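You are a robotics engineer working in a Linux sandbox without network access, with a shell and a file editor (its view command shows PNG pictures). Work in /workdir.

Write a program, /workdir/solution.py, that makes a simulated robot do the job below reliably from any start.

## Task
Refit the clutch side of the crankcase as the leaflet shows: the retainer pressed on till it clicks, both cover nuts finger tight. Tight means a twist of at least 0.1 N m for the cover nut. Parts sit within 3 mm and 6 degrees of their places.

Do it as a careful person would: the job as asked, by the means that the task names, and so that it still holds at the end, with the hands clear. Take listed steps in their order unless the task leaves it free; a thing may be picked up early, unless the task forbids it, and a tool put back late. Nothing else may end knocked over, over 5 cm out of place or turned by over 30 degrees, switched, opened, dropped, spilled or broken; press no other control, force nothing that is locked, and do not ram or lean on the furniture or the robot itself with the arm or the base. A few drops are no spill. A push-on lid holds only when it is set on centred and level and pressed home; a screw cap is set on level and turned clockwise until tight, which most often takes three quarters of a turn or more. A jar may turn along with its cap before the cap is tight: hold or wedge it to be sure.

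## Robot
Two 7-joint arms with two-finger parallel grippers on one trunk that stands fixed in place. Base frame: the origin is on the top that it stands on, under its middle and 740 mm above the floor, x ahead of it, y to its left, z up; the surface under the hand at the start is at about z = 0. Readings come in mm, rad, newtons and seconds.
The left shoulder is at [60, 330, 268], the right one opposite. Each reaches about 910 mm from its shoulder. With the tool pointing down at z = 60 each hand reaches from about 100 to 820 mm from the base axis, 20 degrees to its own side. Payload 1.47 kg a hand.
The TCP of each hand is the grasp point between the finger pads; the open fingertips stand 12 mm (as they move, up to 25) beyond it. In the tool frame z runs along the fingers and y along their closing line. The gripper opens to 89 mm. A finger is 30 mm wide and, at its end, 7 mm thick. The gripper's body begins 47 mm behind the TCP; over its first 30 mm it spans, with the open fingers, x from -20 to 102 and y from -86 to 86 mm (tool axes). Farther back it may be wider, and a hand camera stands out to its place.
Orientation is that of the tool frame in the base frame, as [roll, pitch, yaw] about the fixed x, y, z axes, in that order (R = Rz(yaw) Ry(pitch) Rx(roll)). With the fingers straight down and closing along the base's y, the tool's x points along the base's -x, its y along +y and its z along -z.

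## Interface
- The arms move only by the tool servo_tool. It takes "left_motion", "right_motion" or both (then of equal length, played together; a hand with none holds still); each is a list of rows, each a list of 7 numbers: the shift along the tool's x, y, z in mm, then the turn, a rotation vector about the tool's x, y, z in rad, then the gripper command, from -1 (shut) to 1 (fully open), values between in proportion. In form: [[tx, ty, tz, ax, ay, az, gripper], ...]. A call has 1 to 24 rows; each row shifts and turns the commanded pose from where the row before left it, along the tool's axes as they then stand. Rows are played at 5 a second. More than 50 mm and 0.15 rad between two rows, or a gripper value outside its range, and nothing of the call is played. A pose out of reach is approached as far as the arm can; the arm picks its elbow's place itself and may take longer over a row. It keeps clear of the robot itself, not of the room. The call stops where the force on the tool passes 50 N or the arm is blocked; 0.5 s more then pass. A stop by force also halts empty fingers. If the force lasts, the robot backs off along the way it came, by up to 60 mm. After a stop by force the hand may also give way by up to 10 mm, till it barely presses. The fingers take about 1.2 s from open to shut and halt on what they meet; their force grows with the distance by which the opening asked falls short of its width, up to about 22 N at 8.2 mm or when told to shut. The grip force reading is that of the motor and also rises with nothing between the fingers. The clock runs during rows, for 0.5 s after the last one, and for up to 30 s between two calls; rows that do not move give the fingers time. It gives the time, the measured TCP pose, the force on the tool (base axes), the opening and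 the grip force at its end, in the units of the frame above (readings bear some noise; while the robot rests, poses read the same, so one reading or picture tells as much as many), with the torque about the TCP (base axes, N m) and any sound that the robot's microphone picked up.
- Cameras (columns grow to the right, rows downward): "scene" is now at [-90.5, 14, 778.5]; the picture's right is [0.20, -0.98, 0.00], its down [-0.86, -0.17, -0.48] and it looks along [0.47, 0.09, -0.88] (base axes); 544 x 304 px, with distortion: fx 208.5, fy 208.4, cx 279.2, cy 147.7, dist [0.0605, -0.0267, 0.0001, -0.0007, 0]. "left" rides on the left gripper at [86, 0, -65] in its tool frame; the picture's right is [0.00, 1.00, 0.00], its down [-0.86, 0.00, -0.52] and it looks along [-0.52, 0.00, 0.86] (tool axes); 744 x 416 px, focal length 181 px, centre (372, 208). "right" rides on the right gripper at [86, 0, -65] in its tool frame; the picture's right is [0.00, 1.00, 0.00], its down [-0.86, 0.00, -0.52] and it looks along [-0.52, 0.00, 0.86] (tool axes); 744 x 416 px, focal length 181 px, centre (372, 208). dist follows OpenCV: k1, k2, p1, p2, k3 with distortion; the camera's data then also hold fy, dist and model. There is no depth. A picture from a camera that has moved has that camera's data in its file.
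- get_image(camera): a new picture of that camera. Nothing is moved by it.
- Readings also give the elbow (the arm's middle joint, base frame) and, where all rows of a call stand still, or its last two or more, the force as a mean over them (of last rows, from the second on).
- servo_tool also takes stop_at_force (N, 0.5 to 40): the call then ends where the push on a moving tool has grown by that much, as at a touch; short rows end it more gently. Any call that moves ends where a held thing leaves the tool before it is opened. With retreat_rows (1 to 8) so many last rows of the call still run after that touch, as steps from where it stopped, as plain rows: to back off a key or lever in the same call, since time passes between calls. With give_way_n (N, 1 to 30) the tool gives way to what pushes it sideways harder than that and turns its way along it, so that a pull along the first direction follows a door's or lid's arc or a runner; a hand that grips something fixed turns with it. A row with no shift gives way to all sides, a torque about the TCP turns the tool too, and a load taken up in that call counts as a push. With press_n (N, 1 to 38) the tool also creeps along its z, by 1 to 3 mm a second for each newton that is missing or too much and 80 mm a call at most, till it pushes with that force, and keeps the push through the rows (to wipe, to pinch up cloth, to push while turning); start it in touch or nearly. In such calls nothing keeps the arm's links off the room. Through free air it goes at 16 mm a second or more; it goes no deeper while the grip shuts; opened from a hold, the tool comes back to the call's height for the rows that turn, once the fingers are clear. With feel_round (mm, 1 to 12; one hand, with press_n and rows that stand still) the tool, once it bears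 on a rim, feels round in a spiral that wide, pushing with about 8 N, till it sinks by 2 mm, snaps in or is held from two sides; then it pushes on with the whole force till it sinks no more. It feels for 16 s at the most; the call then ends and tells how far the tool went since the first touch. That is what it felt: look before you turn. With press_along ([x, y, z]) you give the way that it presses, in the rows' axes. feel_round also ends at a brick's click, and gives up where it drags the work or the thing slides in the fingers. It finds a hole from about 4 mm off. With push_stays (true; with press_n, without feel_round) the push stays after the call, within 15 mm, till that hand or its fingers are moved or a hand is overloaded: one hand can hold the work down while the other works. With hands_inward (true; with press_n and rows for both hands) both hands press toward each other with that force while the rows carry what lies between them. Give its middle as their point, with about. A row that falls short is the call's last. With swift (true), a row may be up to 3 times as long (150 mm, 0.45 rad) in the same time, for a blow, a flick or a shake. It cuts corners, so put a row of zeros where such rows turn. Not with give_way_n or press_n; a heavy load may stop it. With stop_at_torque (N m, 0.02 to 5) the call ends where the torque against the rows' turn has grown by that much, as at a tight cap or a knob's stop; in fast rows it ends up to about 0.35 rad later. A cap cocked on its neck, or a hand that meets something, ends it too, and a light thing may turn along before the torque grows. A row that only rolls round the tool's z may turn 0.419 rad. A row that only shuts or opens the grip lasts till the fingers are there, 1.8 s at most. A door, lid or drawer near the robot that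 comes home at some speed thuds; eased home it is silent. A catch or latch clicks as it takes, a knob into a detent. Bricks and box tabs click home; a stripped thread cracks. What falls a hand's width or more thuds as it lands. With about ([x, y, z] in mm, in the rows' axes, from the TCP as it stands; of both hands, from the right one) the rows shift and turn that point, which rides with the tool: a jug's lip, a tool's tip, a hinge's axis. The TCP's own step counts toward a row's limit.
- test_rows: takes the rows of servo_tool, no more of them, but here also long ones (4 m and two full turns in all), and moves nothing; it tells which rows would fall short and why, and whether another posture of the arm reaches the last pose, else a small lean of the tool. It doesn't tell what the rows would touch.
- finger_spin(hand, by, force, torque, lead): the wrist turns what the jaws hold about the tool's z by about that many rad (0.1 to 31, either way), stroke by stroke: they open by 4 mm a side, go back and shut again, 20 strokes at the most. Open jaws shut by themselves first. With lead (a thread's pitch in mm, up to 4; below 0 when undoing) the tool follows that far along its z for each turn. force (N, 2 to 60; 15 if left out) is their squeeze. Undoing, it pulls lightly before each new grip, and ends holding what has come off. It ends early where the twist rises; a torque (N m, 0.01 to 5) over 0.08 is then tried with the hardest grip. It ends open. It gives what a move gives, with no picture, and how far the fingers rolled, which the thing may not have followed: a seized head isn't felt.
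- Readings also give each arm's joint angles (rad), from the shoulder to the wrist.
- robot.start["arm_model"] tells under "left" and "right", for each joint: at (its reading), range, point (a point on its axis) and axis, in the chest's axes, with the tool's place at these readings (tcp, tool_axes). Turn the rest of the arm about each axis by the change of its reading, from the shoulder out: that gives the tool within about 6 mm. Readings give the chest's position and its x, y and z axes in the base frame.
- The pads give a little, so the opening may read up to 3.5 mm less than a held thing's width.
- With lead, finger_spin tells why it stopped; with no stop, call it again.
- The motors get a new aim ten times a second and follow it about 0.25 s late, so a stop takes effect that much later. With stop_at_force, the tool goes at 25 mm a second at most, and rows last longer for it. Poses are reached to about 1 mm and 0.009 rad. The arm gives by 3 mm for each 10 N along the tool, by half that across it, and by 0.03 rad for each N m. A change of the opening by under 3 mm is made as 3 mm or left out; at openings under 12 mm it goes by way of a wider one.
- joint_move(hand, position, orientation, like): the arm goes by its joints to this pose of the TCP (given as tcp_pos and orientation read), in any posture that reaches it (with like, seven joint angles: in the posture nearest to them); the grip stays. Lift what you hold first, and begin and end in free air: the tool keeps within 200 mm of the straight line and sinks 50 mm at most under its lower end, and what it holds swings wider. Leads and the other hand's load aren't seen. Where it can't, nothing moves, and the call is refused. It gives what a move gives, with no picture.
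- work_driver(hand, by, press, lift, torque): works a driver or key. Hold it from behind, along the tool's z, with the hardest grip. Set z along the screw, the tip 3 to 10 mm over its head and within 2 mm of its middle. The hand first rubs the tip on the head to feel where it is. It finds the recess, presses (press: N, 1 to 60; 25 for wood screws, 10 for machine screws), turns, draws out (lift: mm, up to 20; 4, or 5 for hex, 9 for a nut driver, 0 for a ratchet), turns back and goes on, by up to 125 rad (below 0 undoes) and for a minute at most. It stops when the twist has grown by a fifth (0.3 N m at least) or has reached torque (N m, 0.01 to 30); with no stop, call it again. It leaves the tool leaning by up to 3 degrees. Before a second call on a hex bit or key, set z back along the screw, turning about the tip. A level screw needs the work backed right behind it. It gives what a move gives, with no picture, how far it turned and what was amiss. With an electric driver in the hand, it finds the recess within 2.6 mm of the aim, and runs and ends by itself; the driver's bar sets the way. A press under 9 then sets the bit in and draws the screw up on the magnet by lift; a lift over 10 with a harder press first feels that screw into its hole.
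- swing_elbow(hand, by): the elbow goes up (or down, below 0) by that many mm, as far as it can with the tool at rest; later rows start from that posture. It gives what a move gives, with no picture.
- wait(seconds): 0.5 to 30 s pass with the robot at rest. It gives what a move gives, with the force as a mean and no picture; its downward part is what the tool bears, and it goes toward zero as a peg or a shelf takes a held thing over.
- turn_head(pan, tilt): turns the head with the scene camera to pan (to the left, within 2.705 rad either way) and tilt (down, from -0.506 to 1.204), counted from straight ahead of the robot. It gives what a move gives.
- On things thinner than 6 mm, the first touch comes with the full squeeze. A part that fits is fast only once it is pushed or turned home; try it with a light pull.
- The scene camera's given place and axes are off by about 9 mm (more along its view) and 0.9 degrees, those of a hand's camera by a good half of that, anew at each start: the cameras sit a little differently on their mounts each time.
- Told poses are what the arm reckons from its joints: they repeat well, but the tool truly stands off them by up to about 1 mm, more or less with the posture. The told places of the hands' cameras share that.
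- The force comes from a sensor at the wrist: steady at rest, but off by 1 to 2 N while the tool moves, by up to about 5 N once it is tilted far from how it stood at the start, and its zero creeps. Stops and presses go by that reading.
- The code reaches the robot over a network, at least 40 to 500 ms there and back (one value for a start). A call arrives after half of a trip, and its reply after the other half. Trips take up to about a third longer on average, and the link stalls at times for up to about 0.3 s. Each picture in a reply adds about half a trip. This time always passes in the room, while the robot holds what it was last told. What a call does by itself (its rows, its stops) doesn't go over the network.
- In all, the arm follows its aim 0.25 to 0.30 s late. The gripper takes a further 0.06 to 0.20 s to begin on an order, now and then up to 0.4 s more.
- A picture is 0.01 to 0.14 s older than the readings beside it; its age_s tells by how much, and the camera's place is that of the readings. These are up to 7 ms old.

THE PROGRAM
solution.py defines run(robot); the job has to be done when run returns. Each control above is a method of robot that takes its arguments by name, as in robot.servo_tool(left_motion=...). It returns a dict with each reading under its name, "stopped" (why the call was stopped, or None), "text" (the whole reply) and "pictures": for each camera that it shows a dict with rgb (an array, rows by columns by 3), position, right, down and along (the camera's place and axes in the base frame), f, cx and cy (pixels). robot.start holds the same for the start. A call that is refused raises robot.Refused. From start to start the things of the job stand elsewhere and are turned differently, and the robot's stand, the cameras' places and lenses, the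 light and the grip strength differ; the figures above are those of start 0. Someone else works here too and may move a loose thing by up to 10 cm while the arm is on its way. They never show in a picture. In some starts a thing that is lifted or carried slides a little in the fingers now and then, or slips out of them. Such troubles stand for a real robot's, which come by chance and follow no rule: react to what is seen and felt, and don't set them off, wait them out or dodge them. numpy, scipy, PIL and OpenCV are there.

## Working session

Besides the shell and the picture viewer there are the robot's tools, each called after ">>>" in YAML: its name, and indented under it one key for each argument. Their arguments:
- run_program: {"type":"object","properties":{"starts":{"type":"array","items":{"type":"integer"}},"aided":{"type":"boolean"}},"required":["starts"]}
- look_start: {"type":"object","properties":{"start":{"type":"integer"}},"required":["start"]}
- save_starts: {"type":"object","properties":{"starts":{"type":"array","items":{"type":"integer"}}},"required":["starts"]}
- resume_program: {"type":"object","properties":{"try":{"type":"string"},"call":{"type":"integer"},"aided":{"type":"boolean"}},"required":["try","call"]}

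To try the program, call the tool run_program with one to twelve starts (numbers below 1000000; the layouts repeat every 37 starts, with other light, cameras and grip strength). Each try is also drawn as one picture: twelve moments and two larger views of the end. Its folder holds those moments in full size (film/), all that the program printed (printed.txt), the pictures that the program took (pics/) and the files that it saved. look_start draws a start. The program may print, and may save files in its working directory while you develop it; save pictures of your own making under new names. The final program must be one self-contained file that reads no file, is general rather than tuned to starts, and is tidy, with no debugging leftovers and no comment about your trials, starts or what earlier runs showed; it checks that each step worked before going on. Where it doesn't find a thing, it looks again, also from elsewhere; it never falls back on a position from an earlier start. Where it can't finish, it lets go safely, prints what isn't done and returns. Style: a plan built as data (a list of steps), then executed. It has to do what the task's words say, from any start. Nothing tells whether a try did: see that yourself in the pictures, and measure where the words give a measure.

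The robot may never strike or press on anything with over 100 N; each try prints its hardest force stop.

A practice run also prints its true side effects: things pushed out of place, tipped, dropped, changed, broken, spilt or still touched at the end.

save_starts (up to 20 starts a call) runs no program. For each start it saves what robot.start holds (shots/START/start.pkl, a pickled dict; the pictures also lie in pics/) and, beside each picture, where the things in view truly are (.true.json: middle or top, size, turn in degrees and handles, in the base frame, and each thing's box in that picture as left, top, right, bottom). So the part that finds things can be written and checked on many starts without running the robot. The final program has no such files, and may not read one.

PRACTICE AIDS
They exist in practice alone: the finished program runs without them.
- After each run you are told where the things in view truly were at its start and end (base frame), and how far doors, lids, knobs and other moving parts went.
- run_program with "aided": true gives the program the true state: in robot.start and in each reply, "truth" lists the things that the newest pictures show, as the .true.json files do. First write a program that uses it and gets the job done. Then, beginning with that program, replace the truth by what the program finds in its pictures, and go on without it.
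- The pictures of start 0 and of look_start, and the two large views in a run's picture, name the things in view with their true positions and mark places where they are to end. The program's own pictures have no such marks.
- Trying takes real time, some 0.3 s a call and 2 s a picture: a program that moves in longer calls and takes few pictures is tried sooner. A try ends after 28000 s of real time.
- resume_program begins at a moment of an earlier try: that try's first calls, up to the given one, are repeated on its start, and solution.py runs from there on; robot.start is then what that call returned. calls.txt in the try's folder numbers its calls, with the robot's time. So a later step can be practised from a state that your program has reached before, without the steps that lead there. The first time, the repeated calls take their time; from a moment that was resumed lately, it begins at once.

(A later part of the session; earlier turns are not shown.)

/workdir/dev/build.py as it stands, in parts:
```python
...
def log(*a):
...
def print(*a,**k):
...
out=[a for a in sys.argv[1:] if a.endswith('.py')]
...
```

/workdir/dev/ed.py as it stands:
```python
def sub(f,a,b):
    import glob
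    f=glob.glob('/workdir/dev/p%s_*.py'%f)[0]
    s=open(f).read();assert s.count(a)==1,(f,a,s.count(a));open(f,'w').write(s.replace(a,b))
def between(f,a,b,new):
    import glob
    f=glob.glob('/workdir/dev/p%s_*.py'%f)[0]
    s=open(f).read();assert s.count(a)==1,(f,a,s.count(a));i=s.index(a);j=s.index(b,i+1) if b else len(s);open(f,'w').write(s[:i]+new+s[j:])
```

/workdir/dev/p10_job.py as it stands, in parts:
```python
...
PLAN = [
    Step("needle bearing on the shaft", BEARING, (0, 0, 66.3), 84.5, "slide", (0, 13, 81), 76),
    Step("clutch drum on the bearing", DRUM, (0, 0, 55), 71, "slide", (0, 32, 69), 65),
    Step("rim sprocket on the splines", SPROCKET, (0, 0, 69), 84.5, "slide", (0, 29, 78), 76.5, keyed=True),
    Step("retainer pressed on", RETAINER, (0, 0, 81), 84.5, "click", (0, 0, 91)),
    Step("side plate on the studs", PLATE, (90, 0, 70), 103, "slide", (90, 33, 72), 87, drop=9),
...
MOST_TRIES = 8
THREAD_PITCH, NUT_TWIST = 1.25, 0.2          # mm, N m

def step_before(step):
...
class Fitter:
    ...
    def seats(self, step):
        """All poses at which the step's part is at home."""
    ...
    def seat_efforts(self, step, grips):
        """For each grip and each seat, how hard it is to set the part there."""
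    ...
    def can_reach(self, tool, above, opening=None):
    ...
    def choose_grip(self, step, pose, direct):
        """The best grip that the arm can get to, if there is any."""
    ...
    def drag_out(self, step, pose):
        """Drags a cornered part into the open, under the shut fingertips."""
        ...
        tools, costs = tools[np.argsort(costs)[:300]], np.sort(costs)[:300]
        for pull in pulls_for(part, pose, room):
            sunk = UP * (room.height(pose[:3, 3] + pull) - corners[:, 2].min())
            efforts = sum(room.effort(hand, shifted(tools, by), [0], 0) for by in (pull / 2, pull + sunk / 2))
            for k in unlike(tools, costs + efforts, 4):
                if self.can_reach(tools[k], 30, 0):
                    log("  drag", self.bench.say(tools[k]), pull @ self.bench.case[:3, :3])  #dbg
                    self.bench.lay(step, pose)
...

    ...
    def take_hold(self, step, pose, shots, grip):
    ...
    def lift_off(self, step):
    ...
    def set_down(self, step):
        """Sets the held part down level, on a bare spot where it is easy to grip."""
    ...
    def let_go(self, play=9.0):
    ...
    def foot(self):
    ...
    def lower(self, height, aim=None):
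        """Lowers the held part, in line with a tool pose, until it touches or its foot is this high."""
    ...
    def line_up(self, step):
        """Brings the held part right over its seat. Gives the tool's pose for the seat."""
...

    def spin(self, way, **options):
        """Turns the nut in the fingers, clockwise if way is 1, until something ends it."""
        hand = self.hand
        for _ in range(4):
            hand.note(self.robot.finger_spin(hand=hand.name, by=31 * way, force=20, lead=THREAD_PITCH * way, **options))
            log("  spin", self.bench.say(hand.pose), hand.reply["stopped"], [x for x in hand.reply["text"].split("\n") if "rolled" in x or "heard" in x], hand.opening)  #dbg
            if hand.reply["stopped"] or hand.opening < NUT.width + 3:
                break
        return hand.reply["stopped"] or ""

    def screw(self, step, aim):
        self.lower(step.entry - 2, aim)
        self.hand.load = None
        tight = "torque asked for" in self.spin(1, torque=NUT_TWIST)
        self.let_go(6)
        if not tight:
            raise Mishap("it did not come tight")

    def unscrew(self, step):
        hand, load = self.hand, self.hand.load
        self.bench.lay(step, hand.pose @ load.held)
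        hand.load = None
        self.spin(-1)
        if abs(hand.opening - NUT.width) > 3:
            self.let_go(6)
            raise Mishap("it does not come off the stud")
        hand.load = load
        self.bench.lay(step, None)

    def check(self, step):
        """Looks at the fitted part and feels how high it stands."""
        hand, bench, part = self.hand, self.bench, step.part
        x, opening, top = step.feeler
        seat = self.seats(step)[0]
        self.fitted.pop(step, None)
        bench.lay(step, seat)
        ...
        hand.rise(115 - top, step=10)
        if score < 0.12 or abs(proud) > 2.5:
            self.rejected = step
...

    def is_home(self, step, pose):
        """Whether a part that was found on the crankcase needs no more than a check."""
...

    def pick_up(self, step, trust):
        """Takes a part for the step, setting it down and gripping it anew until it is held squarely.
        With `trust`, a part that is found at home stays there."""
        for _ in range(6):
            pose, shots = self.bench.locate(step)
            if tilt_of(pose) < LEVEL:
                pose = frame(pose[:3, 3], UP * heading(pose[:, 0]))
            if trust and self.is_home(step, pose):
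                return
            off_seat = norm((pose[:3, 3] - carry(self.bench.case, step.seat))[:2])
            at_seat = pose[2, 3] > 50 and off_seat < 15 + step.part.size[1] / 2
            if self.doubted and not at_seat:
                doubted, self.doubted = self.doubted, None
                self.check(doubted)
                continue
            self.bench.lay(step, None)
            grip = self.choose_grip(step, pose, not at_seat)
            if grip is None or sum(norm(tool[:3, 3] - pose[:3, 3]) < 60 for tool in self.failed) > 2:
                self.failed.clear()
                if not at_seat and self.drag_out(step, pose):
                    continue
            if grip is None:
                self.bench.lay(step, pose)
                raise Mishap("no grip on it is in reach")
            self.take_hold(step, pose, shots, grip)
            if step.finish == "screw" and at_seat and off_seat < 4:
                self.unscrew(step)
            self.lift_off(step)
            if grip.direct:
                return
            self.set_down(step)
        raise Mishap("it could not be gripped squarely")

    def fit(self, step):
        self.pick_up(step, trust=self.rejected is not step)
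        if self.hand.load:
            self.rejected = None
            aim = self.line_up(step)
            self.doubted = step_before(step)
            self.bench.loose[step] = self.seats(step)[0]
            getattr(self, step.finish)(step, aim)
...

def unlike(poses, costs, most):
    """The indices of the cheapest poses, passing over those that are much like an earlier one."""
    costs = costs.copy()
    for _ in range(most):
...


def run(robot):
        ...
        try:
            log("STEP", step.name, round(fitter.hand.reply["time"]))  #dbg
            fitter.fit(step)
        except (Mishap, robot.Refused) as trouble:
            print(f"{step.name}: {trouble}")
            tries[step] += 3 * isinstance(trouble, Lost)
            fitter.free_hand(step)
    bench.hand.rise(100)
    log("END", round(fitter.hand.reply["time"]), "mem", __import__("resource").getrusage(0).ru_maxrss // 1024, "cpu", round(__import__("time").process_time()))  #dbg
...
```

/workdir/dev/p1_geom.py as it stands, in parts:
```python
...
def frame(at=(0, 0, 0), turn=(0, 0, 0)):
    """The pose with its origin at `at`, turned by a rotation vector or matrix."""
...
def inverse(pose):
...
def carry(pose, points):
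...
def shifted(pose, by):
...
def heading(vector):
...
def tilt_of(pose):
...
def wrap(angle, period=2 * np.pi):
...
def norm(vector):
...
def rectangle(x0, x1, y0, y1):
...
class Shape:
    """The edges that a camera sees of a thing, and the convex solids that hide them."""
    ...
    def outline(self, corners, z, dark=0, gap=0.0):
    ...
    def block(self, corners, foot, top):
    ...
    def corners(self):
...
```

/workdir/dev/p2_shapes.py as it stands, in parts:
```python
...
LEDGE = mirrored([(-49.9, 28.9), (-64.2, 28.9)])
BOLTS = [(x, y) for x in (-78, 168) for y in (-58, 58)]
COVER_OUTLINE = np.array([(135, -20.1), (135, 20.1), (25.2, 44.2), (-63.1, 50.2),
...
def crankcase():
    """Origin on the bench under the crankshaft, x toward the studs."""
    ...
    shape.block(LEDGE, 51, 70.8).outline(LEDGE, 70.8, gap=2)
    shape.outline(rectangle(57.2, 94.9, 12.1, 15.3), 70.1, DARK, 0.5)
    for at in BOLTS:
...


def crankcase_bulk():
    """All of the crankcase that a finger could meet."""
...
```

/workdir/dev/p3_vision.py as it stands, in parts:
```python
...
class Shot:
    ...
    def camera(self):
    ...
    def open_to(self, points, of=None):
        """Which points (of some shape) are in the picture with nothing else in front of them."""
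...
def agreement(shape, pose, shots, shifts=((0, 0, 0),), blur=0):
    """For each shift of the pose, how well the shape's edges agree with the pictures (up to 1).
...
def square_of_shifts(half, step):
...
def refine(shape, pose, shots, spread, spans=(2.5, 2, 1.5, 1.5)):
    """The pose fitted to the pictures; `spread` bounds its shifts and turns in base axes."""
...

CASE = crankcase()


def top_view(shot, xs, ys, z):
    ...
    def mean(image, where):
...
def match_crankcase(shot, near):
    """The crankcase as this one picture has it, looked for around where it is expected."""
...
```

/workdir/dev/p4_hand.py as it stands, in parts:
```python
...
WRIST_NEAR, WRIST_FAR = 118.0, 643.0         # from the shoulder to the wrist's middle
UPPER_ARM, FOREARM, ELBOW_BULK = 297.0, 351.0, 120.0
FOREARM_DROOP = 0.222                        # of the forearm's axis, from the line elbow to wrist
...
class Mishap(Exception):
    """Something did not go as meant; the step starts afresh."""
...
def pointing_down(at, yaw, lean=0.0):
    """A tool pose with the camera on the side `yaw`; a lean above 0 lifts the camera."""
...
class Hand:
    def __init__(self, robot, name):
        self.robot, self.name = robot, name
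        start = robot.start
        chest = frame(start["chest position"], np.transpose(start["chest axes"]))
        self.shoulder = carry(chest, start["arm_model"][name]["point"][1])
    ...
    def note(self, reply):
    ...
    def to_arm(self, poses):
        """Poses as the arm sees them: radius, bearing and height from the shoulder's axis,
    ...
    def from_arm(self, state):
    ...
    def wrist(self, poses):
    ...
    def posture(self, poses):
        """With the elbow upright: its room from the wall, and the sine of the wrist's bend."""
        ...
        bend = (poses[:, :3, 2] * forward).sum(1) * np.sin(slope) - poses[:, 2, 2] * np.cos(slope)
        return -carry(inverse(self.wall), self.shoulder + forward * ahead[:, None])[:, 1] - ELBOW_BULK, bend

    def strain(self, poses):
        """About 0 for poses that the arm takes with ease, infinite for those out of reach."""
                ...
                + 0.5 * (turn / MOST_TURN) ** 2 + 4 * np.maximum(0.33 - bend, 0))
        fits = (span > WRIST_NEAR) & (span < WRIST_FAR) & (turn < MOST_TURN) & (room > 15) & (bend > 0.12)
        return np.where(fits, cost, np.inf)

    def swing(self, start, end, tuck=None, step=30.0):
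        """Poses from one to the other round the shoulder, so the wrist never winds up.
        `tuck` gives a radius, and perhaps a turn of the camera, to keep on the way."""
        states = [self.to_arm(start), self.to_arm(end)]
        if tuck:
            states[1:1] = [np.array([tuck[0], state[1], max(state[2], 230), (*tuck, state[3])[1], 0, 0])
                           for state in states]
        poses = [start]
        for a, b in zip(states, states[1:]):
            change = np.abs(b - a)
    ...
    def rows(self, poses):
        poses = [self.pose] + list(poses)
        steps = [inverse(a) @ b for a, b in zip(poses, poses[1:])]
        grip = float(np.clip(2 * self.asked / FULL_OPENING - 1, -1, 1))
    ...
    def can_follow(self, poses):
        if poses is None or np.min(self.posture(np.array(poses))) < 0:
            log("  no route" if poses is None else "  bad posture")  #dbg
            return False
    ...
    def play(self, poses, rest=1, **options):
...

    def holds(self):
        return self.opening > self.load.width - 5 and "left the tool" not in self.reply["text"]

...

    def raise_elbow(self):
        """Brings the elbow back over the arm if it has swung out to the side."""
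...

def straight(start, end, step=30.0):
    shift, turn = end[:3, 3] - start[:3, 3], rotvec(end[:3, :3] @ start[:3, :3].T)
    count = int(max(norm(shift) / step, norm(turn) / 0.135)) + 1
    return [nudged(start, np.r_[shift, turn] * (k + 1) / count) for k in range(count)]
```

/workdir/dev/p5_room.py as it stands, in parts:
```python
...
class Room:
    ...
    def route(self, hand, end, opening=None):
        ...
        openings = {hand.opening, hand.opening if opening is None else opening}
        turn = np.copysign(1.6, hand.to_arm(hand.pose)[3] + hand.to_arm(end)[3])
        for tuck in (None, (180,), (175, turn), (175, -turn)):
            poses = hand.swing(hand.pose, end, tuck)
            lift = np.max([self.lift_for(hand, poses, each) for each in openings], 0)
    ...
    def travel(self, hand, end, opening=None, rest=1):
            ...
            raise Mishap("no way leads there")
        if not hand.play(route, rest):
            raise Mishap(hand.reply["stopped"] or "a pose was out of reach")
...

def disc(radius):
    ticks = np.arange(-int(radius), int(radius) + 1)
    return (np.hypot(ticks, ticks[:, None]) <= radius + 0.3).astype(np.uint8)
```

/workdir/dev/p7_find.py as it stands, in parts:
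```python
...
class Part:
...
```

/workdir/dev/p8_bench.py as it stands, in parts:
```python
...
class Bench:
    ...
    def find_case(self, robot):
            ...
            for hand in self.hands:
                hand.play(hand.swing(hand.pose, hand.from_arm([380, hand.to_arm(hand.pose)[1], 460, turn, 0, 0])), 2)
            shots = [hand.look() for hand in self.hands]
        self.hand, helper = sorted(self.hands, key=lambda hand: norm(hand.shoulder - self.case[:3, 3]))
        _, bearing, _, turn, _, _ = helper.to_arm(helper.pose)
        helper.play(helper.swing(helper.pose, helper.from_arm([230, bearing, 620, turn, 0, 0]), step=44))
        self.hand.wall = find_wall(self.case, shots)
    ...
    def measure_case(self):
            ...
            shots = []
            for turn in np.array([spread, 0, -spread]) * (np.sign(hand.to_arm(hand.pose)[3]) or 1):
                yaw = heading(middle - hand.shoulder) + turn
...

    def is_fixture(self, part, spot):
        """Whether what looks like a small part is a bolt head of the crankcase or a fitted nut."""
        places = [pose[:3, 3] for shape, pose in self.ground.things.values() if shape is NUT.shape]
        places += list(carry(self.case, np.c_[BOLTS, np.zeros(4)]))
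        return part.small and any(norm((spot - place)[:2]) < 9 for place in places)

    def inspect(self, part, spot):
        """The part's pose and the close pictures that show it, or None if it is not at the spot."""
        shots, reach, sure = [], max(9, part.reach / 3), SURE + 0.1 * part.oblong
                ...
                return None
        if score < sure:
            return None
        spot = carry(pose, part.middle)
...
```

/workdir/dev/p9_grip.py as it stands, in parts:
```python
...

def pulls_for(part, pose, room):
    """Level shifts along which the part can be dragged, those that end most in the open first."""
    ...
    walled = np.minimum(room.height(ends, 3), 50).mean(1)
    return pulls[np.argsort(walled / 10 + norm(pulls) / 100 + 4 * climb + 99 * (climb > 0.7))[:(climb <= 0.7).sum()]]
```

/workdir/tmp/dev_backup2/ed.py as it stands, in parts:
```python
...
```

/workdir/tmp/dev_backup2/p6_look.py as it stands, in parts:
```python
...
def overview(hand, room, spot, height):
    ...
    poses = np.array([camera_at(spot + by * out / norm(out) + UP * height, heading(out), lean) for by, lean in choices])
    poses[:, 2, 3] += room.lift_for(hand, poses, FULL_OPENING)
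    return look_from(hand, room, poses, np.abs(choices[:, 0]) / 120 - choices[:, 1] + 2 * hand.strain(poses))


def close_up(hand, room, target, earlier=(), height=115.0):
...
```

```bash
cd /workdir/dev; cp -r /workdir/dev /workdir/tmp/dev_backup3; cat > e1.py <<'E'
from ed import *
# ---- hand
sub(4,"UPPER_ARM, FOREARM, ELBOW_BULK = 297.0, 351.0, 120.0","UPPER_ARM, FOREARM, ELBOW_BULK = 297.0, 351.0, 130.0")
sub(4,"""        self.robot, self.name = robot, name
        start = robot.start
""","""        self.robot, self.name, start = robot, name, robot.start
        self.sense = 1 if name == "left" else -1         # the arms' joints count as mirror images
""")
sub(4,"""        return -carry(inverse(self.wall), self.shoulder + forward * ahead[:, None])[:, 1] - ELBOW_BULK, bend
""","""        return self.room_at(self.shoulder + forward * ahead[:, None]), bend

    def room_at(self, elbow):
        return -carry(inverse(self.wall), elbow)[..., 1] - ELBOW_BULK
""")
sub(4,"(room > 15)","(room > 5)")
sub(4,"""    def swing(self, start, end, tuck=None, step=30.0):
        \"\"\"Poses from one to the other round the shoulder, so the wrist never winds up.
        `tuck` gives a radius, and perhaps a turn of the camera, to keep on the way.\"\"\"
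        states = [self.to_arm(start), self.to_arm(end)]
""","""    def state(self):
        \"\"\"The present pose as the arm sees it, with the camera's turn counted as the wrist has it.\"\"\"
        state, turn = self.to_arm(self.pose), self.sense * self.joints[6]
        state[3] = turn + wrap(state[3] - turn)
        return state

    def swing(self, end, tuck=None, step=30.0):
        \"\"\"Poses from here to another round the shoulder, so the wrist never winds up.
        `tuck` gives a radius, and perhaps a turn of the camera, to keep on the way.\"\"\"
        states = [self.state(), self.to_arm(end)]
""")
sub(4,"        poses = [start]\n","        poses = [self.pose]\n")
sub(4,"""        if poses is None or np.min(self.posture(np.array(poses))) < 0:
""","""        if poses is None or np.min(self.posture(np.array(poses))) < min(np.min(self.posture(self.pose[None])) - 0.1, 0):
""")
sub(4,"""    def holds(self):
""","""    def follow(self, poses, rest):
        \"\"\"Plays a route; where the elbow can reach the wall, bit by bit and with an eye on it.\"\"\"
        while self.room_at(self.shoulder) < UPPER_ARM:
            if self.room_at(self.elbow) < min(self.posture(self.pose[None])[0][0] - 10, 45):
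                self.raise_elbow(0)
            room = self.room_at(self.elbow)
            count = max(int(room / 25), 1)
            if count >= len(poses):
                break
            if not self.play(poses[:count], 0) or self.room_at(self.elbow) < min(room, 0):
                log("  elbow at the wall", room, self.room_at(self.elbow))  #dbg
                return False
            poses = poses[count:]
        return self.play(poses, rest)

    def holds(self):
""")
between(4,"    def raise_elbow(self):","\n\ndef straight","""    def raise_elbow(self, slack):
        \"\"\"Brings the elbow back over the arm if it has swung out to the side.\"\"\"
        across = np.cross(self.wrist(self.pose) - self.shoulder, UP)
        if abs((self.elbow - self.shoulder) @ across) > slack * norm(across):
            log("  raise elbow", self.joints, self.room_at(self.elbow))  #dbg
            self.note(self.robot.swing_elbow(hand=self.name, by=150))
            log("  raised", self.joints, self.room_at(self.elbow))  #dbg

    def wrist_flipped(self):
        return abs(self.joints[4]) > 1.9 or self.joints[5] < -0.1

    def wound_up(self):
        return abs(self.joints[2]) > 2.0 or self.wrist_flipped()

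    def unwind(self, pose):
        \"\"\"Goes by the joints to a pose high over the bench, in the plainest posture.\"\"\"
        like = [float(-self.sense * self.to_arm(pose)[1]), -0.2, 0, 1.7, 0, 1.7, 0]
        self.note(self.robot.joint_move(hand=self.name, position=pose[:3, 3].tolist(), like=like,
                                        orientation=Rotation.from_matrix(pose[:3, :3]).as_euler("xyz").tolist()))
        log("  unwound", self.joints)  #dbg
""")
# ---- room
sub(5,"hand.to_arm(hand.pose)[3] + hand.to_arm(end)[3]","hand.state()[3] + hand.to_arm(end)[3]")
sub(5,"hand.swing(hand.pose, end, tuck)","hand.swing(end, tuck)")
between(5,"        if not hand.play(route, rest):","\n\ndef disc","""        if not hand.follow(route, rest):
            raise Mishap(hand.reply["stopped"] or "the arm could not get there")
        if rest:
            hand.raise_elbow(70)
        if hand.wrist_flipped():
            log("  wound", hand.joints, hand.to_arm(hand.pose))  #dbg
            raise Mishap("the wrist has flipped over")

    def regroup(self, hand, bearing):
        \"\"\"Brings the arm to its plainest posture: as far as it can by rows, then by its joints.\"\"\"
        pose = hand.from_arm([400, bearing, 460, 0, 0, 0])
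        route = self.route(hand, pose)
        if hand.wrist_flipped() or not (hand.can_follow(route) and hand.follow(route, 1)):
            hand.rise(max(380 - hand.pose[2, 3], 0))
        if hand.pose[2, 3] > 230:
            hand.unwind(pose)
""")
sub(6,"""    poses[:, 2, 3] += room.lift_for(hand, poses, FULL_OPENING)
    return look_from(hand, room, poses, np.abs(choices[:, 0]) / 120 - choices[:, 1] + 2 * hand.strain(poses))
""","""    poses[:, 2, 3] += room.lift_for(hand, poses, FULL_OPENING)
    costs = np.abs(choices[:, 0]) / 120 - choices[:, 1] + 2 * hand.strain(poses)
    return look_from(hand, room, poses, np.where(hand.to_arm(poses)[:, 0] > 130, costs, np.inf))
""")
# ---- bench
sub(8,"hand.swing(hand.pose, hand.from_arm([380, hand.to_arm(hand.pose)[1], 460, turn, 0, 0])), 2)","hand.swing(hand.from_arm([380, hand.state()[1], 460, turn, 0, 0])), 2)")
sub(8,"helper.to_arm(helper.pose)","helper.state()")
sub(8,"helper.swing(helper.pose, helper.from_arm","helper.swing(helper.from_arm")
sub(8,"np.sign(hand.to_arm(hand.pose)[3])","np.sign(hand.state()[3])")
between(8,"    def is_fixture(self, part, spot):","    def inspect","""    def is_fixture(self, part, spot):
        \"\"\"Whether what looks like a small part is a bolt, a fitted nut or a piece of an arm's foot.\"\"\"
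        heads = [pose[:3, 3] for shape, pose in self.ground.things.values() if shape is NUT.shape]
        heads += list(carry(self.case, np.c_[BOLTS, np.zeros(4)]))
        places = [(head, 9) for head in heads] + [(hand.shoulder, 95) for hand in self.hands]
        return part.small and any(norm((spot - place)[:2]) < radius for place, radius in places)

""")
# ---- job
sub(10,"THREAD_PITCH, NUT_TWIST = 1.25, 0.2          # mm, N m","""THREAD_PITCH = 1.25
TWISTS = (0.15,) * 4 + (0.125,) * 4          # N m; the lesser is for a grip that slips at the greater""")
between(10,"    def spin(self, way, **options):","    def check(self, step):","""    def spin(self, way, **options):
        \"\"\"Turns the nut in the fingers, clockwise if way is 1. Gives the reason if it ended early.\"\"\"
        hand = self.hand
        hand.note(self.robot.finger_spin(hand=hand.name, by=31 * way, force=20, lead=THREAD_PITCH * way, **options))
        log("  spin", options, self.bench.say(hand.pose), hand.reply["stopped"], [x for x in hand.reply["text"].split("\\n") if "rolled" in x or "heard" in x], hand.opening, hand.joints[6])  #dbg
        return hand.reply["stopped"]

    def screw(self, step, aim):
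        \"\"\"Runs the nut down until it has withstood the twist twice in a row.\"\"\"
        self.lower(step.entry - 2, aim)
        self.hand.load, proofs = None, 0
        for twist in TWISTS:
            reason = self.spin(1, torque=TWISTS[-1] if proofs else twist)
            proofs = proofs + 1 if reason and "torque asked for" in reason else 0
            if proofs == 2 or reason and not proofs:
                break
        self.let_go(6)
        if not proofs:
            raise Mishap("it did not come tight")

    def unscrew(self, step):
        hand, load = self.hand, self.hand.load
        self.bench.lay(step, hand.pose @ load.held)
        hand.load = None
        for _ in range(5):
            if self.spin(-1) or hand.opening < NUT.width + 3:
                break
        if abs(hand.opening - NUT.width) > 3:
            self.let_go(6)
            raise Mishap("it does not come off the stud")
        hand.load = load
        self.bench.lay(step, None)

""")
between(10,"    def pick_up(self, step, trust):","\n\ndef unlike","""    def pick_up(self, step, trust):
        \"\"\"Takes a part for the step, setting it down and gripping it anew until it is held squarely.
        With `trust`, a part that is found at home or on its stud stays there. Tells whether it was lifted.\"\"\"
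        for _ in range(6):
            pose, shots = self.bench.locate(step)
            off_seat = norm((pose[:3, 3] - carry(self.bench.case, step.seat))[:2])
            at_seat = pose[2, 3] > 50 and off_seat < 15 + step.part.size[1] / 2
            on_stud = step.finish == "screw" and at_seat and off_seat < 3 and tilt_of(pose) < 0.25
            if tilt_of(pose) < LEVEL or on_stud:
                pose = frame(pose[:3, 3], UP * heading(pose[:, 0]))
            if trust and self.is_home(step, pose):
                return False
            if self.doubted and not at_seat:
                doubted, self.doubted = self.doubted, None
                self.check(doubted)
                continue
            self.bench.lay(step, None)
            grip = self.choose_grip(step, pose, on_stud or not at_seat)
            if grip is None or sum(norm(tool[:3, 3] - pose[:3, 3]) < 60 for tool in self.failed) > 2:
                self.failed.clear()
                if not at_seat and self.drag_out(step, pose):
                    continue
            if grip is None:
                self.bench.lay(step, pose)
                raise Mishap("no grip on it is in reach")
            self.take_hold(step, pose, shots, grip)
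            if on_stud and trust and grip.direct:
                return False
            if on_stud:
                self.unscrew(step)
            self.lift_off(step)
            if grip.direct:
                return True
            self.set_down(step)
        raise Mishap("it could not be gripped squarely")

    def fit(self, step):
        if self.hand.wound_up():
            self.regroup()
        lifted = self.pick_up(step, trust=self.rejected is not step)
        if self.hand.load:
            self.rejected = None
            aim = self.line_up(step) if lifted else self.hand.pose
            self.doubted = step_before(step)
            self.bench.loose[step] = self.seats(step)[0]
            getattr(self, step.finish)(step, aim)
        self.check(step)
        self.doubted = None

    def regroup(self):
        self.room.regroup(self.hand, heading(self.bench.case[:3, 3] - self.hand.shoulder))

    def free_hand(self, step, afresh):
        \"\"\"After a mishap: sets down what is still held, or notes where it fell, and backs off.
        With `afresh`, the arm goes back to its plainest posture.\"\"\"
        hand = self.hand
        for ease in (lambda: self.lift_off(step), self.regroup, self.regroup):
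            if hand.load and hand.holds() and not attempt(step, ease):
                attempt(step, lambda: self.set_down(step))
        if hand.load and not hand.holds():
            pose = hand.pose @ hand.load.held
            middle = carry(pose, step.part.middle)
            self.bench.lay(step, step.part.resting(np.r_[middle[:2], self.bench.ground.height(middle)], pose[:3, :3]))
            hand.load = None
        elif hand.load:
            load, hand.load = hand.load, None
            hand.sink(shifted(hand.pose, -hand.pose[2, 3] * UP), 2.5)
            self.bench.lay(step, hand.pose @ load.held)
            self.let_go()
        hand.rise(30, step=10)
        if afresh:
            attempt(step, self.regroup)

    def attempt(self, step, action):
        \"\"\"Carries out an action for the step. Gives the trouble that ended it, if there was any.\"\"\"
        try:
            action()
        except (Mishap, self.robot.Refused) as trouble:
            print(f"{step.name}: {trouble}")
            return trouble
        return None
""".replace(" attempt(step"," self.attempt(step"))
between(10,"        try:\n            log(\"STEP\"","    bench.hand.rise(100)","""        log("STEP", step.name, round(fitter.hand.reply["time"]))  #dbg
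        if trouble := fitter.attempt(step, lambda: fitter.fit(step)):
            fitter.attempt(step, lambda: fitter.free_hand(step, afresh=tries[step] > 1))
            tries[step] += 3 * isinstance(trouble, Lost)
""")
sub(10,"""            sunk = UP * (room.height(pose[:3, 3] + pull) - corners[:, 2].min())
            efforts = sum(room.effort(hand, shifted(tools, by), [0], 0) for by in (pull / 2, pull + sunk / 2))
""","""            sunk = UP * (room.height(pose[:3, 3] + pull) - corners[:, 2].min())
            efforts = sum(room.effort(hand, shifted(tools, by), [0], 0) for by in (pull / 2, pull + sunk / 2))
            if not np.isfinite(costs + efforts).any() or not self.choose_grip(step, shifted(pose, pull + sunk), False):
                continue
""")
sub(10,"""        for pull in pulls_for(part, pose, room):
""","""        for pull in pulls_for(part, pose, room, hand):
""")
sub(9,"def pulls_for(part, pose, room):","def pulls_for(part, pose, room, hand):")
sub(9,"""    return pulls[np.argsort(walled / 10 + norm(pulls) / 100 + 4 * climb + 99 * (climb > 0.7))[:(climb <= 0.7).sum()]]
""","""    cramped = np.maximum(150 - norm((ends.mean(1) - hand.shoulder)[:, :2]), 0)
    costs = np.where((climb < 0.7) & (cramped < 50), walled / 10 + norm(pulls) / 100 + 4 * climb + cramped / 15, np.inf)
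    return pulls[np.argsort(costs)[:np.isfinite(costs).sum()]]
""")
E
python e1.py && python build.py && cat t_g2.py t_plan.py; cat data.py | head -60
```

```text
1977 lines
from off import *
b,f,m=bench(34);k=3;step=PLAN[k];pose=b.loose[step];part=step.part
for s in PLAN[:k+1]: b.lay(s,None)
for st in PLAN[:k]: b.fix(st,st.part.shape,b.case@frame(st.seat),st.part.shape)
print((pulls_for(step.part,pose,b.room)@b.case[:3,:3])[:,:2].round().tolist())
VERB[0]=False
for y in (-80,-90,-100,-110,-120):
    print(y,[ (lambda g:'-' if g is None else 'D' if g.direct else 'l')(f.choose_grip(step,b.case@frame((x,y,0)),True)) for x in range(-60,121,20)])
"""offline: a grip for each part of each layout, and a route to its seat"""
from off import *
VERB[0]=len(sys.argv)<4
for n in map(int,sys.argv[1:]):
    b,f,m=bench(n);h=b.hand;out=[];t=time.time()
    for st in PLAN:
        if st in b.loose:
            pose=b.loose[st]
            if tilt_of(pose)<LEVEL: pose=frame(pose[:3,3],UP*heading(pose[:,0]))
            b.lay(st,None);h.load=None;h.opening=89
            h.pose=pointing_down(carry(b.case,(0,0,170)),heading(b.case[:3,3]-h.shoulder))
            try:
                g=f.choose_grip(st,pose,True);tool=pose@inverse(g.held);ok=''
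                if g.direct:
                    h.pose=shifted(tool,25*UP);h.load=Load(st.part,g.held,g.width);h.opening=g.width
                    e=f.seat_efforts(st,inverse(g.held)[None])[0];seat=f.seats(st)[e.argmin()]@inverse(g.held)
                    ok='' if f.can_reach(seat,st.entry-st.seat[2]+10) else 'NOROUTE'
                    if e.min()>1.6: ok+='e%.1f'%e.min()
                out.append('%s:%s%s%s'%(st.part.name.split()[-1][:2],'D' if g.direct else 'l%.2f'%Load(st.part,g.held,1).lean(),' lump'*(g.doubt>3.5),ok)+(' z%.0f'%(g.held[2,3]-tip_reach(g.width)) if st.part is PLATE else ''))
            except Mishap as e: out.append('%s:FAIL'%st.part.name)
        f.fitted[st]=b.case@frame(st.seat);b.fix(st,st.part.shape,f.fitted[st],st.part.shape)
    print(n,' '.join(out),'%.0fs'%(time.time()-t),flush=True)
import sys;sys.path.insert(0,'/workdir/dev')
from lg import *
DIRS={}
for d in sorted(glob.glob('/workdir/runs/01[3-7]_*')):
    import os
    if os.path.exists(d+'/meta.pkl') and not d.endswith('014_start26') and not d.endswith('014_start10'): DIRS[int(d.split('start')[1])]=d
MOVED={24:'bearing',25:'cover',29:'drum',30:'cover',35:'retainer',4:'drum'}
def layout(s):
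    d=DIRS[s];m=pickle.load(open(d+'/meta.pkl','rb'));h=H();m['shots']=[]
    L=readlog(d);h.eye=L[-1]['eye'];h.name=L[-1]['hand'];h.shoulder=np.array([60,330. if h.name=='left' else -330,268]);m['hand']=h
    for l in L:
        x=mkshot(h,l['told'],l['rgb'],l['opening']);x.tag=l['tag'];x.opening=l['opening'];m['shots'].append(x)
    m['survey']=[x for x in m['shots'] if x.tag in('cal','survey')]
    m['parts']=[]
    for t in m['truth']:
        n=t['name'].split()[-1]
        if n in('board','leaflet'): continue
        c=np.array(t['centre']);ss=sorted([x for x in m['shots'] if x.tag==t['name']],key=lambda x:norm(x.camera[:3,3]-c))
        if n=='nut':
            other=[np.array(u['centre']) for u in m['truth'] if u['name']==t['name'] and u is not t]
            al=[x for x in m['shots'] if x.tag==t['name']]
            order=[u for u in m['truth'] if u['name']==t['name']]
            if len(al)==2*len(order): k=[u is t for u in order].index(True);ss=al[2*k:2*k+2]
            else: ss=[x for x in ss if norm(x.camera[:3,3]-c)<200][:2]
        m['parts'].append((n,t,ss))
    return m
def crop(x,c,mm=40,size=200):
    uv=x.pixels(np.array([c],float))[0];z=carry(inverse(x.camera),c)[2];k=size/(2*mm*x.focal/z)
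    return cv2.warpAffine(x.rgb.clip(0,255).astype(np.uint8),np.array([[k,0,size/2-k*uv[0]],[0,k,size/2-k*uv[1]]]),(size,size),flags=cv2.INTER_CUBIC)
```

```bash
cd /workdir/dev; cat > e2.py <<'E'
from ed import *
sub(4,"""        if poses is None or np.min(self.posture(np.array(poses))) < min(np.min(self.posture(self.pose[None])) - 0.1, 0):
            log("  no route" if poses is None else "  bad posture")  #dbg
            return False
""","""        if poses is None or any(ease.min() < min(ease[0], 0) for ease in self.posture(np.array([self.pose, *poses]))):
            log("  no route" if poses is None else "  bad posture")  #dbg
            return False
""")
E
python e2.py; python build.py; cat lg.py vw.py
```

```text
1977 lines
import pickle,sys,glob
sys.path.insert(0,'/workdir/dev')
from p3_vision import *
from mont import mont
np.set_printoptions(precision=2,suppress=True,linewidth=200)
class H:
    def __init__(s): s.eye=np.eye(4);s.grey=np.zeros(3)
def mkshot(h,told,rgb,opening):
    return Shot(h,dict(f=181.1,cx=372,cy=208,right=told[:3,0],down=told[:3,1],along=told[:3,2],position=told[:3,3],rgb=rgb),opening)
def readlog(d):
    import os
    if os.path.exists(d+'/log.pkl'): return pickle.load(open(d+'/log.pkl','rb'))
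    f=open(d+'/log.stream','rb');L=[]
    while True:
        try: L.append(pickle.load(f))
        except Exception: return L
def load(n):
    d=glob.glob('/workdir/runs/%03d_*'%n)[0];L=readlog(d);hs=dict(left=H(),right=H());out=[]
    for l in L:
        s=mkshot(hs[l['hand']],l['told'],l['rgb'],l['opening']);s.tag=l['tag'];s.eye0=l['eye'];s.opening=l['opening'];hs[l['hand']].eye=l['eye'];out.append(s)
    return out
def ov(s,items,size=500,pad=8,box=None):
    uvs=[s.pixels(carry(P,s.edges(sh,P)[0])) for sh,P in items]
    uv=uvs[0] if box is None else np.array(box,float).reshape(2,2)
    if len(uv)==0: uv=s.pixels(carry(items[0][1],items[0][0].corners()))
    lo=np.maximum(uv.min(0),0)-pad;hi=np.minimum(uv.max(0),(744,416))+pad;c=(lo+hi)/2;k=size/(hi-lo).max()
    im=cv2.warpAffine(s.rgb.clip(0,255).astype(np.uint8),np.array([[k,0,size/2-k*c[0]],[0,k,size/2-k*c[1]]]),(size,size),flags=cv2.INTER_CUBIC)
    for uv,col in zip(uvs,[(255,0,255),(0,255,255),(255,255,0),(255,0,0),(0,255,0)]*5):
        for p in (uv-c)*k+size/2:
            if abs(p).max()<5000: cv2.circle(im,(int(round(p[0])),int(round(p[1]))),1,col,-1)
    return im
def show(T): return '%s rv %s'%(T[:3,3],np.degrees(rotvec(T)))
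"""vw.py run tag-substring first count [point in base coords] : crops of logged pictures"""
import sys,glob
from data import *
def shots(run):
    L=readlog(glob.glob('/workdir/runs/%s*'%run)[0]);out=[]
    for l in L:
        h=H();h.eye=l['eye'];h.grey=l.get('grey',np.zeros(3));x=mkshot(h,l['told'],l['rgb'],l['opening']);x.tag=l['tag'];x.time=l['time'];x.held=l.get('held');x.opening=l['opening'];out.append(x)
    return out
if __name__=='__main__':
    S=[x for x in shots(sys.argv[1]) if float(sys.argv[2])<=x.time<=float(sys.argv[3])];ims=[]
    c=eval(sys.argv[4]) if len(sys.argv)>4 else None;mm=float(sys.argv[5]) if len(sys.argv)>5 else 60
    for x in S:
        if c is not None and (carry(inverse(x.camera),c)[2]<20 or norm(x.camera[:3,3]-c)>(float(sys.argv[6]) if len(sys.argv)>6 else 260)): continue
        im=crop(x,np.array(c,float),mm,360) if c is not None else cv2.resize(x.rgb.astype(np.uint8),(558,312))
        cv2.putText(im,'%.0f'%x.time,(3,15),0,.5,(255,0,0),1);ims.append(im)
    mont(ims[:12],4 if c is not None else 3,'tmp/a.png')
```

```bash
cd /workdir/dev; export OMP_NUM_THREADS=1; cat > t_pad.py <<'E'
from off import *
from vw import shots
np.set_printoptions(precision=2,suppress=True,linewidth=200)
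SLOT=Shape(2).block(PAD,51,69.3).outline(rectangle(57.2, 94.9, 12.1, 15.3), 70.1, DARK, 0.5)
for run in ('023_start38','023_start47','023_start64','023_start63'):
    L=int(run.split('start')[1])%37
    S=shots(run);case=F[L,'cal'][0]
    for x in S[:3]: x.hand.eye=S[5].hand.eye;x.hand.grey=S[12].hand.grey
    case=match_crankcase(S[1],case);case=refine(CASE,frame((*case[:2,3],0),UP*heading(case[:,0])),S[:3],(3,3,0,0,0,.02))
    g=Room();g.put('case',crankcase_bulk(),case);seat=case@frame((90,0,70));out=[]
    for x in S:
        d=norm(x.camera[:3,3]-seat[:3,3])
        if d<200 and x.open_to(seat[None,:3,3])[0] and x.held is None and not 'nut' in x.tag:
            x.screens=[(CASE,case)]
            sc,p=match_part(PLATE,seat[:3,3]+UP,[x],g,9)
            out.append('%s d%.0f like %.2f at %s slot %.2f'%(x.tag[:8],d,sc,(inverse(case)@p)[:3,3].round(),agreement(SLOT,case,[x],square_of_shifts(1,.5)).max()))
    print(run,*out,sep='\n  ')
E
python t_pad.py
```

```text
023_start38
   d174 like 0.54 at [90. -5. 81.] slot 0.83
   d181 like 0.41 at [91.  3. 69.] slot 0.88
   d164 like 0.47 at [92.  3. 69.] slot 0.90
  side pla d159 like 0.42 at [91.  0. 70.] slot 0.03
  cover on d160 like 0.06 at [77.  1. 79.] slot -0.01
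023_start47
   d175 like 0.47 at [86. -4. 82.] slot 0.84
   d176 like 0.45 at [89.  4. 78.] slot 0.88
   d161 like 0.50 at [90.  2. 80.] slot 0.88
  needle b d197 like 0.53 at [79.  8. 82.] slot 0.86
  rim spro d198 like 0.51 at [88.  4. 71.] slot 0.86
  retainer d188 like 0.46 at [89.  7. 70.] slot 0.72
  retainer d197 like 0.51 at [79.  8. 81.] slot 0.87
  side pla d154 like 0.50 at [90.  0. 70.] slot 0.06
  cover on d155 like 0.06 at [87.  1. 78.] slot 0.02
023_start64
   d176 like 0.46 at [88. -4. 81.] slot 0.83
   d181 like 0.49 at [85.  4. 82.] slot 0.88
   d163 like 0.50 at [90.  3. 85.] slot 0.87
  rim spro d173 like 0.40 at [85.  1. 75.] slot 0.89
  rim spro d137 like 0.57 at [92.  0. 78.] slot 0.90
  rim spro d173 like 0.54 at [87. -5. 70.] slot 0.00
  rim spro d173 like 0.42 at [87. -5. 70.] slot 0.84
  rim spro d129 like 0.54 at [89. -5. 79.] slot 0.84
  rim spro d185 like 0.48 at [84. -6. 71.] slot 0.84
  retainer d163 like 0.46 at [88. -7. 70.] slot 0.00
  retainer d192 like 0.48 at [86. -6. 70.] slot 0.84
  retainer d184 like 0.18 at [93. 11. 72.] slot 0.50
  side pla d195 like 0.47 at [98. -8. 74.] slot 0.88
  side pla d161 like 0.40 at [85.  0. 76.] slot 0.06
  cover on d162 like 0.05 at [87.  3. 79.] slot 0.03
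023_start63
   d178 like 0.54 at [90.  4. 73.] slot 0.89
   d187 like 0.44 at [91.  2. 70.] slot 0.87
   d165 like 0.47 at [96. -4. 85.] slot 0.89
  side pla d167 like 0.43 at [88.  2. 75.] slot 0.03
  cover on d167 like 0.10 at [87.  1. 81.] slot -0.02
```

```bash
cd /workdir/dev; export OMP_NUM_THREADS=1; cat > e3.py <<'E'
from ed import *
sub(2,"BOLTS = [","SLOT = rectangle(57.2, 94.9, 12.1, 15.3)\nBOLTS = [")
sub(2,"shape.outline(rectangle(57.2, 94.9, 12.1, 15.3), 70.1, DARK, 0.5)","shape.outline(SLOT, 70.1, DARK, 0.5)")
sub(3,"CASE = crankcase()\n","CASE = crankcase()\nPAD_SLOT = Shape(2).block(PAD, 51, 69.3).outline(SLOT, 70.1, DARK, 0.5)\n")
sub(8,"    def inspect(self, part, spot):","""    def is_bare_pad(self, part, pose, shots):
        \"\"\"Whether what looks like the side plate is the pad itself, whose slot the plate would hide.\"\"\"
        on_pad = part is PLATE and norm(pose[:3, 3] - carry(self.case, (90, 0, 72))) < 28
        return on_pad and agreement(PAD_SLOT, self.case, shots, square_of_shifts(1, 0.5)).max() > 0.35

    def inspect(self, part, spot):""")
sub(8,"        if score < sure:\n","        if score < sure or self.is_bare_pad(part, pose, shots):\n")
sub(10,"        if score < 0.12 or abs(proud) > 2.5:","        if score < 0.12 or not -3 < proud < 2 or bench.is_bare_pad(part, pose, [shot]):")
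E
python e3.py; python build.py
cat > t_plan.py <<'E'
"""offline: a grip for each part of each layout, and a route to its seat"""
from off import *
VERB[0]=False
def put(h,pose):
    h.pose=pose;h.joints[6]=h.sense*h.to_arm(pose)[3]
class Stop(Exception): pass
for n in map(int,sys.argv[1:]):
    b,f,m=bench(n);h=b.hand;out=[];t=time.time()
    def stop(*a,**k): raise Stop
    b.room.travel=stop
    for st in PLAN:
        if st in b.loose:
            pose=b.loose[st]
            if tilt_of(pose)<LEVEL: pose=frame(pose[:3,3],UP*heading(pose[:,0]))
            b.lay(st,None);h.load=None;h.opening=89
            put(h,pointing_down(carry(b.case,(0,0,170)),heading(b.case[:3,3]-h.shoulder)))
            g=f.choose_grip(st,pose,True);ok=''
            if g is None:
                VERB[0]=True
                try: f.drag_out(st,pose);ok='FAIL'
                except Stop: ok='drag'
                VERB[0]=False;b.lay(st,None)
                out.append('%s:%s'%(st.part.name.split()[-1][:2],ok))
            else:
                tool=pose@inverse(g.held)
                if g.direct:
                    put(h,shifted(tool,25*UP));h.load=Load(st.part,g.held,g.width);h.opening=g.width
                    e=f.seat_efforts(st,inverse(g.held)[None])[0];seat=f.seats(st)[e.argmin()]@inverse(g.held)
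                    ok='' if f.can_reach(seat,st.entry-st.seat[2]+10) else 'NOROUTE'
                    if e.min()>1.6: ok+='e%.1f'%e.min()
                out.append('%s:%s%s'%(st.part.name.split()[-1][:2],'D' if g.direct else 'l%.2f'%Load(st.part,g.held,1).lean(),ok))
        f.fitted[st]=b.case@frame(st.seat);b.fix(st,st.part.shape,f.fitted[st],st.part.shape)
    print(n,' '.join(out),'%.0fs'%(time.time()-t),flush=True)
E
(python t_plan.py 34 27 26 20 3 0 1 2 4 5 6 7 8 9 10 11 12 13 > ../tmp/pa.txt 2>&1 &) ; python t_plan.py 14 15 16 17 18 19 21 22 23 24 25 28 29 30 31 32 33 35 36 > ../tmp/pb.txt 2>&1; sleep 20; cut -c1-200 ../tmp/pa.txt ../tmp/pb.txt
```

```text
1984 lines
  grip cost 12.57 lean 1.05 tool [ 89.1 -96.   33.1] tilt 155.9 yaw -90.7 held [-4.86  0.   26.04] open 39.0 later inf
  drag [ 17.7 -77.   44.1] tilt 139.5 yaw 9.8 [ 73.83 -30.81   0.  ]
  grip cost 12.73 lean 0.15 tool [130.1 -93.8  30.2] tilt 171.4 yaw -97.8 held [-10.99  -0.    28.89] open 27.0 later inf
  drag [152.1 -56.3  34.8] tilt 168.5 yaw -60.2 [-17.33 -41.53   0.  ]
34 be:D dr:l-0.15 sp:D re:drag pl:D co:D nu:l-0.60 nu:drag 5s
  grip cost 8.97 lean -0.00 tool [ 116.7 -106.4   28. ] tilt 180.0 yaw 173.8 held [ 0.    0.   27.96] open 27.0 later inf
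  drag [115.  -74.9  35.6] tilt 122.0 yaw 75.3 [  0.21 -45.     0.  ]
27 be:D dr:D sp:l-0.30 re:D pl:De3.1 co:D nu:drag nu:D 5s
26 be:D dr:l0.75 sp:D re:l0.15 pl:D nu:l-0.45 nu:D 4s
20 be:D dr:l0.15 sp:l-0.60 re:D pl:De2.4 co:D nu:D nu:D 4s
3 be:l1.15 dr:l0.15 sp:D re:D pl:D co:D nu:D nu:D 5s
0 be:l-0.45 dr:D sp:D re:D pl:D co:D nu:D nu:D 6s
1 be:D dr:l0.75 sp:D re:D pl:D co:D nu:D nu:D 5s
2 be:D dr:D sp:D re:D pl:De2.3 co:D nu:D nu:l-0.60 5s
4 be:D sp:D re:D pl:D co:D nu:D nu:D 5s
5 be:D dr:D sp:D re:D pl:D co:D nu:D nu:l0.75 4s
6 be:D dr:D sp:l-0.60 re:D pl:De3.2 co:D nu:D nu:l-0.45 5s
7 be:D dr:l0.30 sp:D re:D pl:D co:D nu:D nu:D 4s
8 be:D dr:D sp:D re:D pl:De2.4 co:D nu:l-0.15 nu:D 5s
9 be:D dr:D sp:D re:l0.15 pl:D co:D nu:l-0.60 nu:D 5s
10 be:D dr:D sp:D re:D pl:D co:D nu:D nu:l-0.60 4s
11 be:D dr:D sp:D re:D pl:D co:D nu:l-0.45 nu:D 5s
12 be:D dr:D sp:D re:D pl:De2.4 co:D nu:D nu:l-0.30 5s
13 be:D dr:D sp:D re:D pl:De3.1 co:D nu:D nu:D 4s
14 be:D dr:D sp:D re:D pl:De2.6 co:D nu:D nu:D 5s
15 be:D dr:l-0.15 sp:D re:D pl:De1.8 co:D nu:l0.30 nu:D 5s
16 be:D dr:D sp:D re:D pl:De1.6 co:D nu:D nu:D 4s
17 be:D dr:D sp:l0.75 re:D pl:De2.0 co:D nu:D nu:D 4s
18 be:l0.30 dr:l0.60 sp:D re:D pl:D co:D nu:D nu:D 6s
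19 be:D dr:l0.15 sp:l0.30 re:D pl:D co:D nu:D nu:D 5s
21 be:D dr:D sp:l0.30 re:D pl:D co:D nu:D nu:D 5s
22 be:D dr:l-0.00 sp:D re:D pl:D co:D nu:D nu:l1.15 5s
23 be:D dr:l0.45 sp:D re:D pl:D co:D nu:D nu:D 5s
24 dr:D sp:D re:l-0.45 pl:D co:D nu:D nu:D 3s
25 be:l0.15 dr:D sp:D re:D pl:D nu:l-0.45 nu:l-0.30 6s
28 be:D dr:D sp:D re:D pl:De3.1 co:D nu:D nu:D 4s
29 be:D sp:D re:D pl:D co:D nu:l-0.45 nu:l-0.60 4s
30 be:D dr:D sp:D re:D pl:De3.1 nu:D nu:D 4s
31 be:D dr:D sp:D re:D pl:De3.1 co:D nu:l-0.45 nu:D 5s
32 be:D dr:D sp:D re:D pl:D co:D nu:D nu:D 5s
33 be:D dr:D sp:D re:D pl:D co:D nu:l-0.45 nu:l1.15 5s
35 be:l0.45 dr:D sp:D pl:D co:D nu:D nu:l-0.45 4s
36 be:D dr:l0.15 sp:D re:D pl:D co:D nu:l-0.30 nu:l-0.60 4s
```

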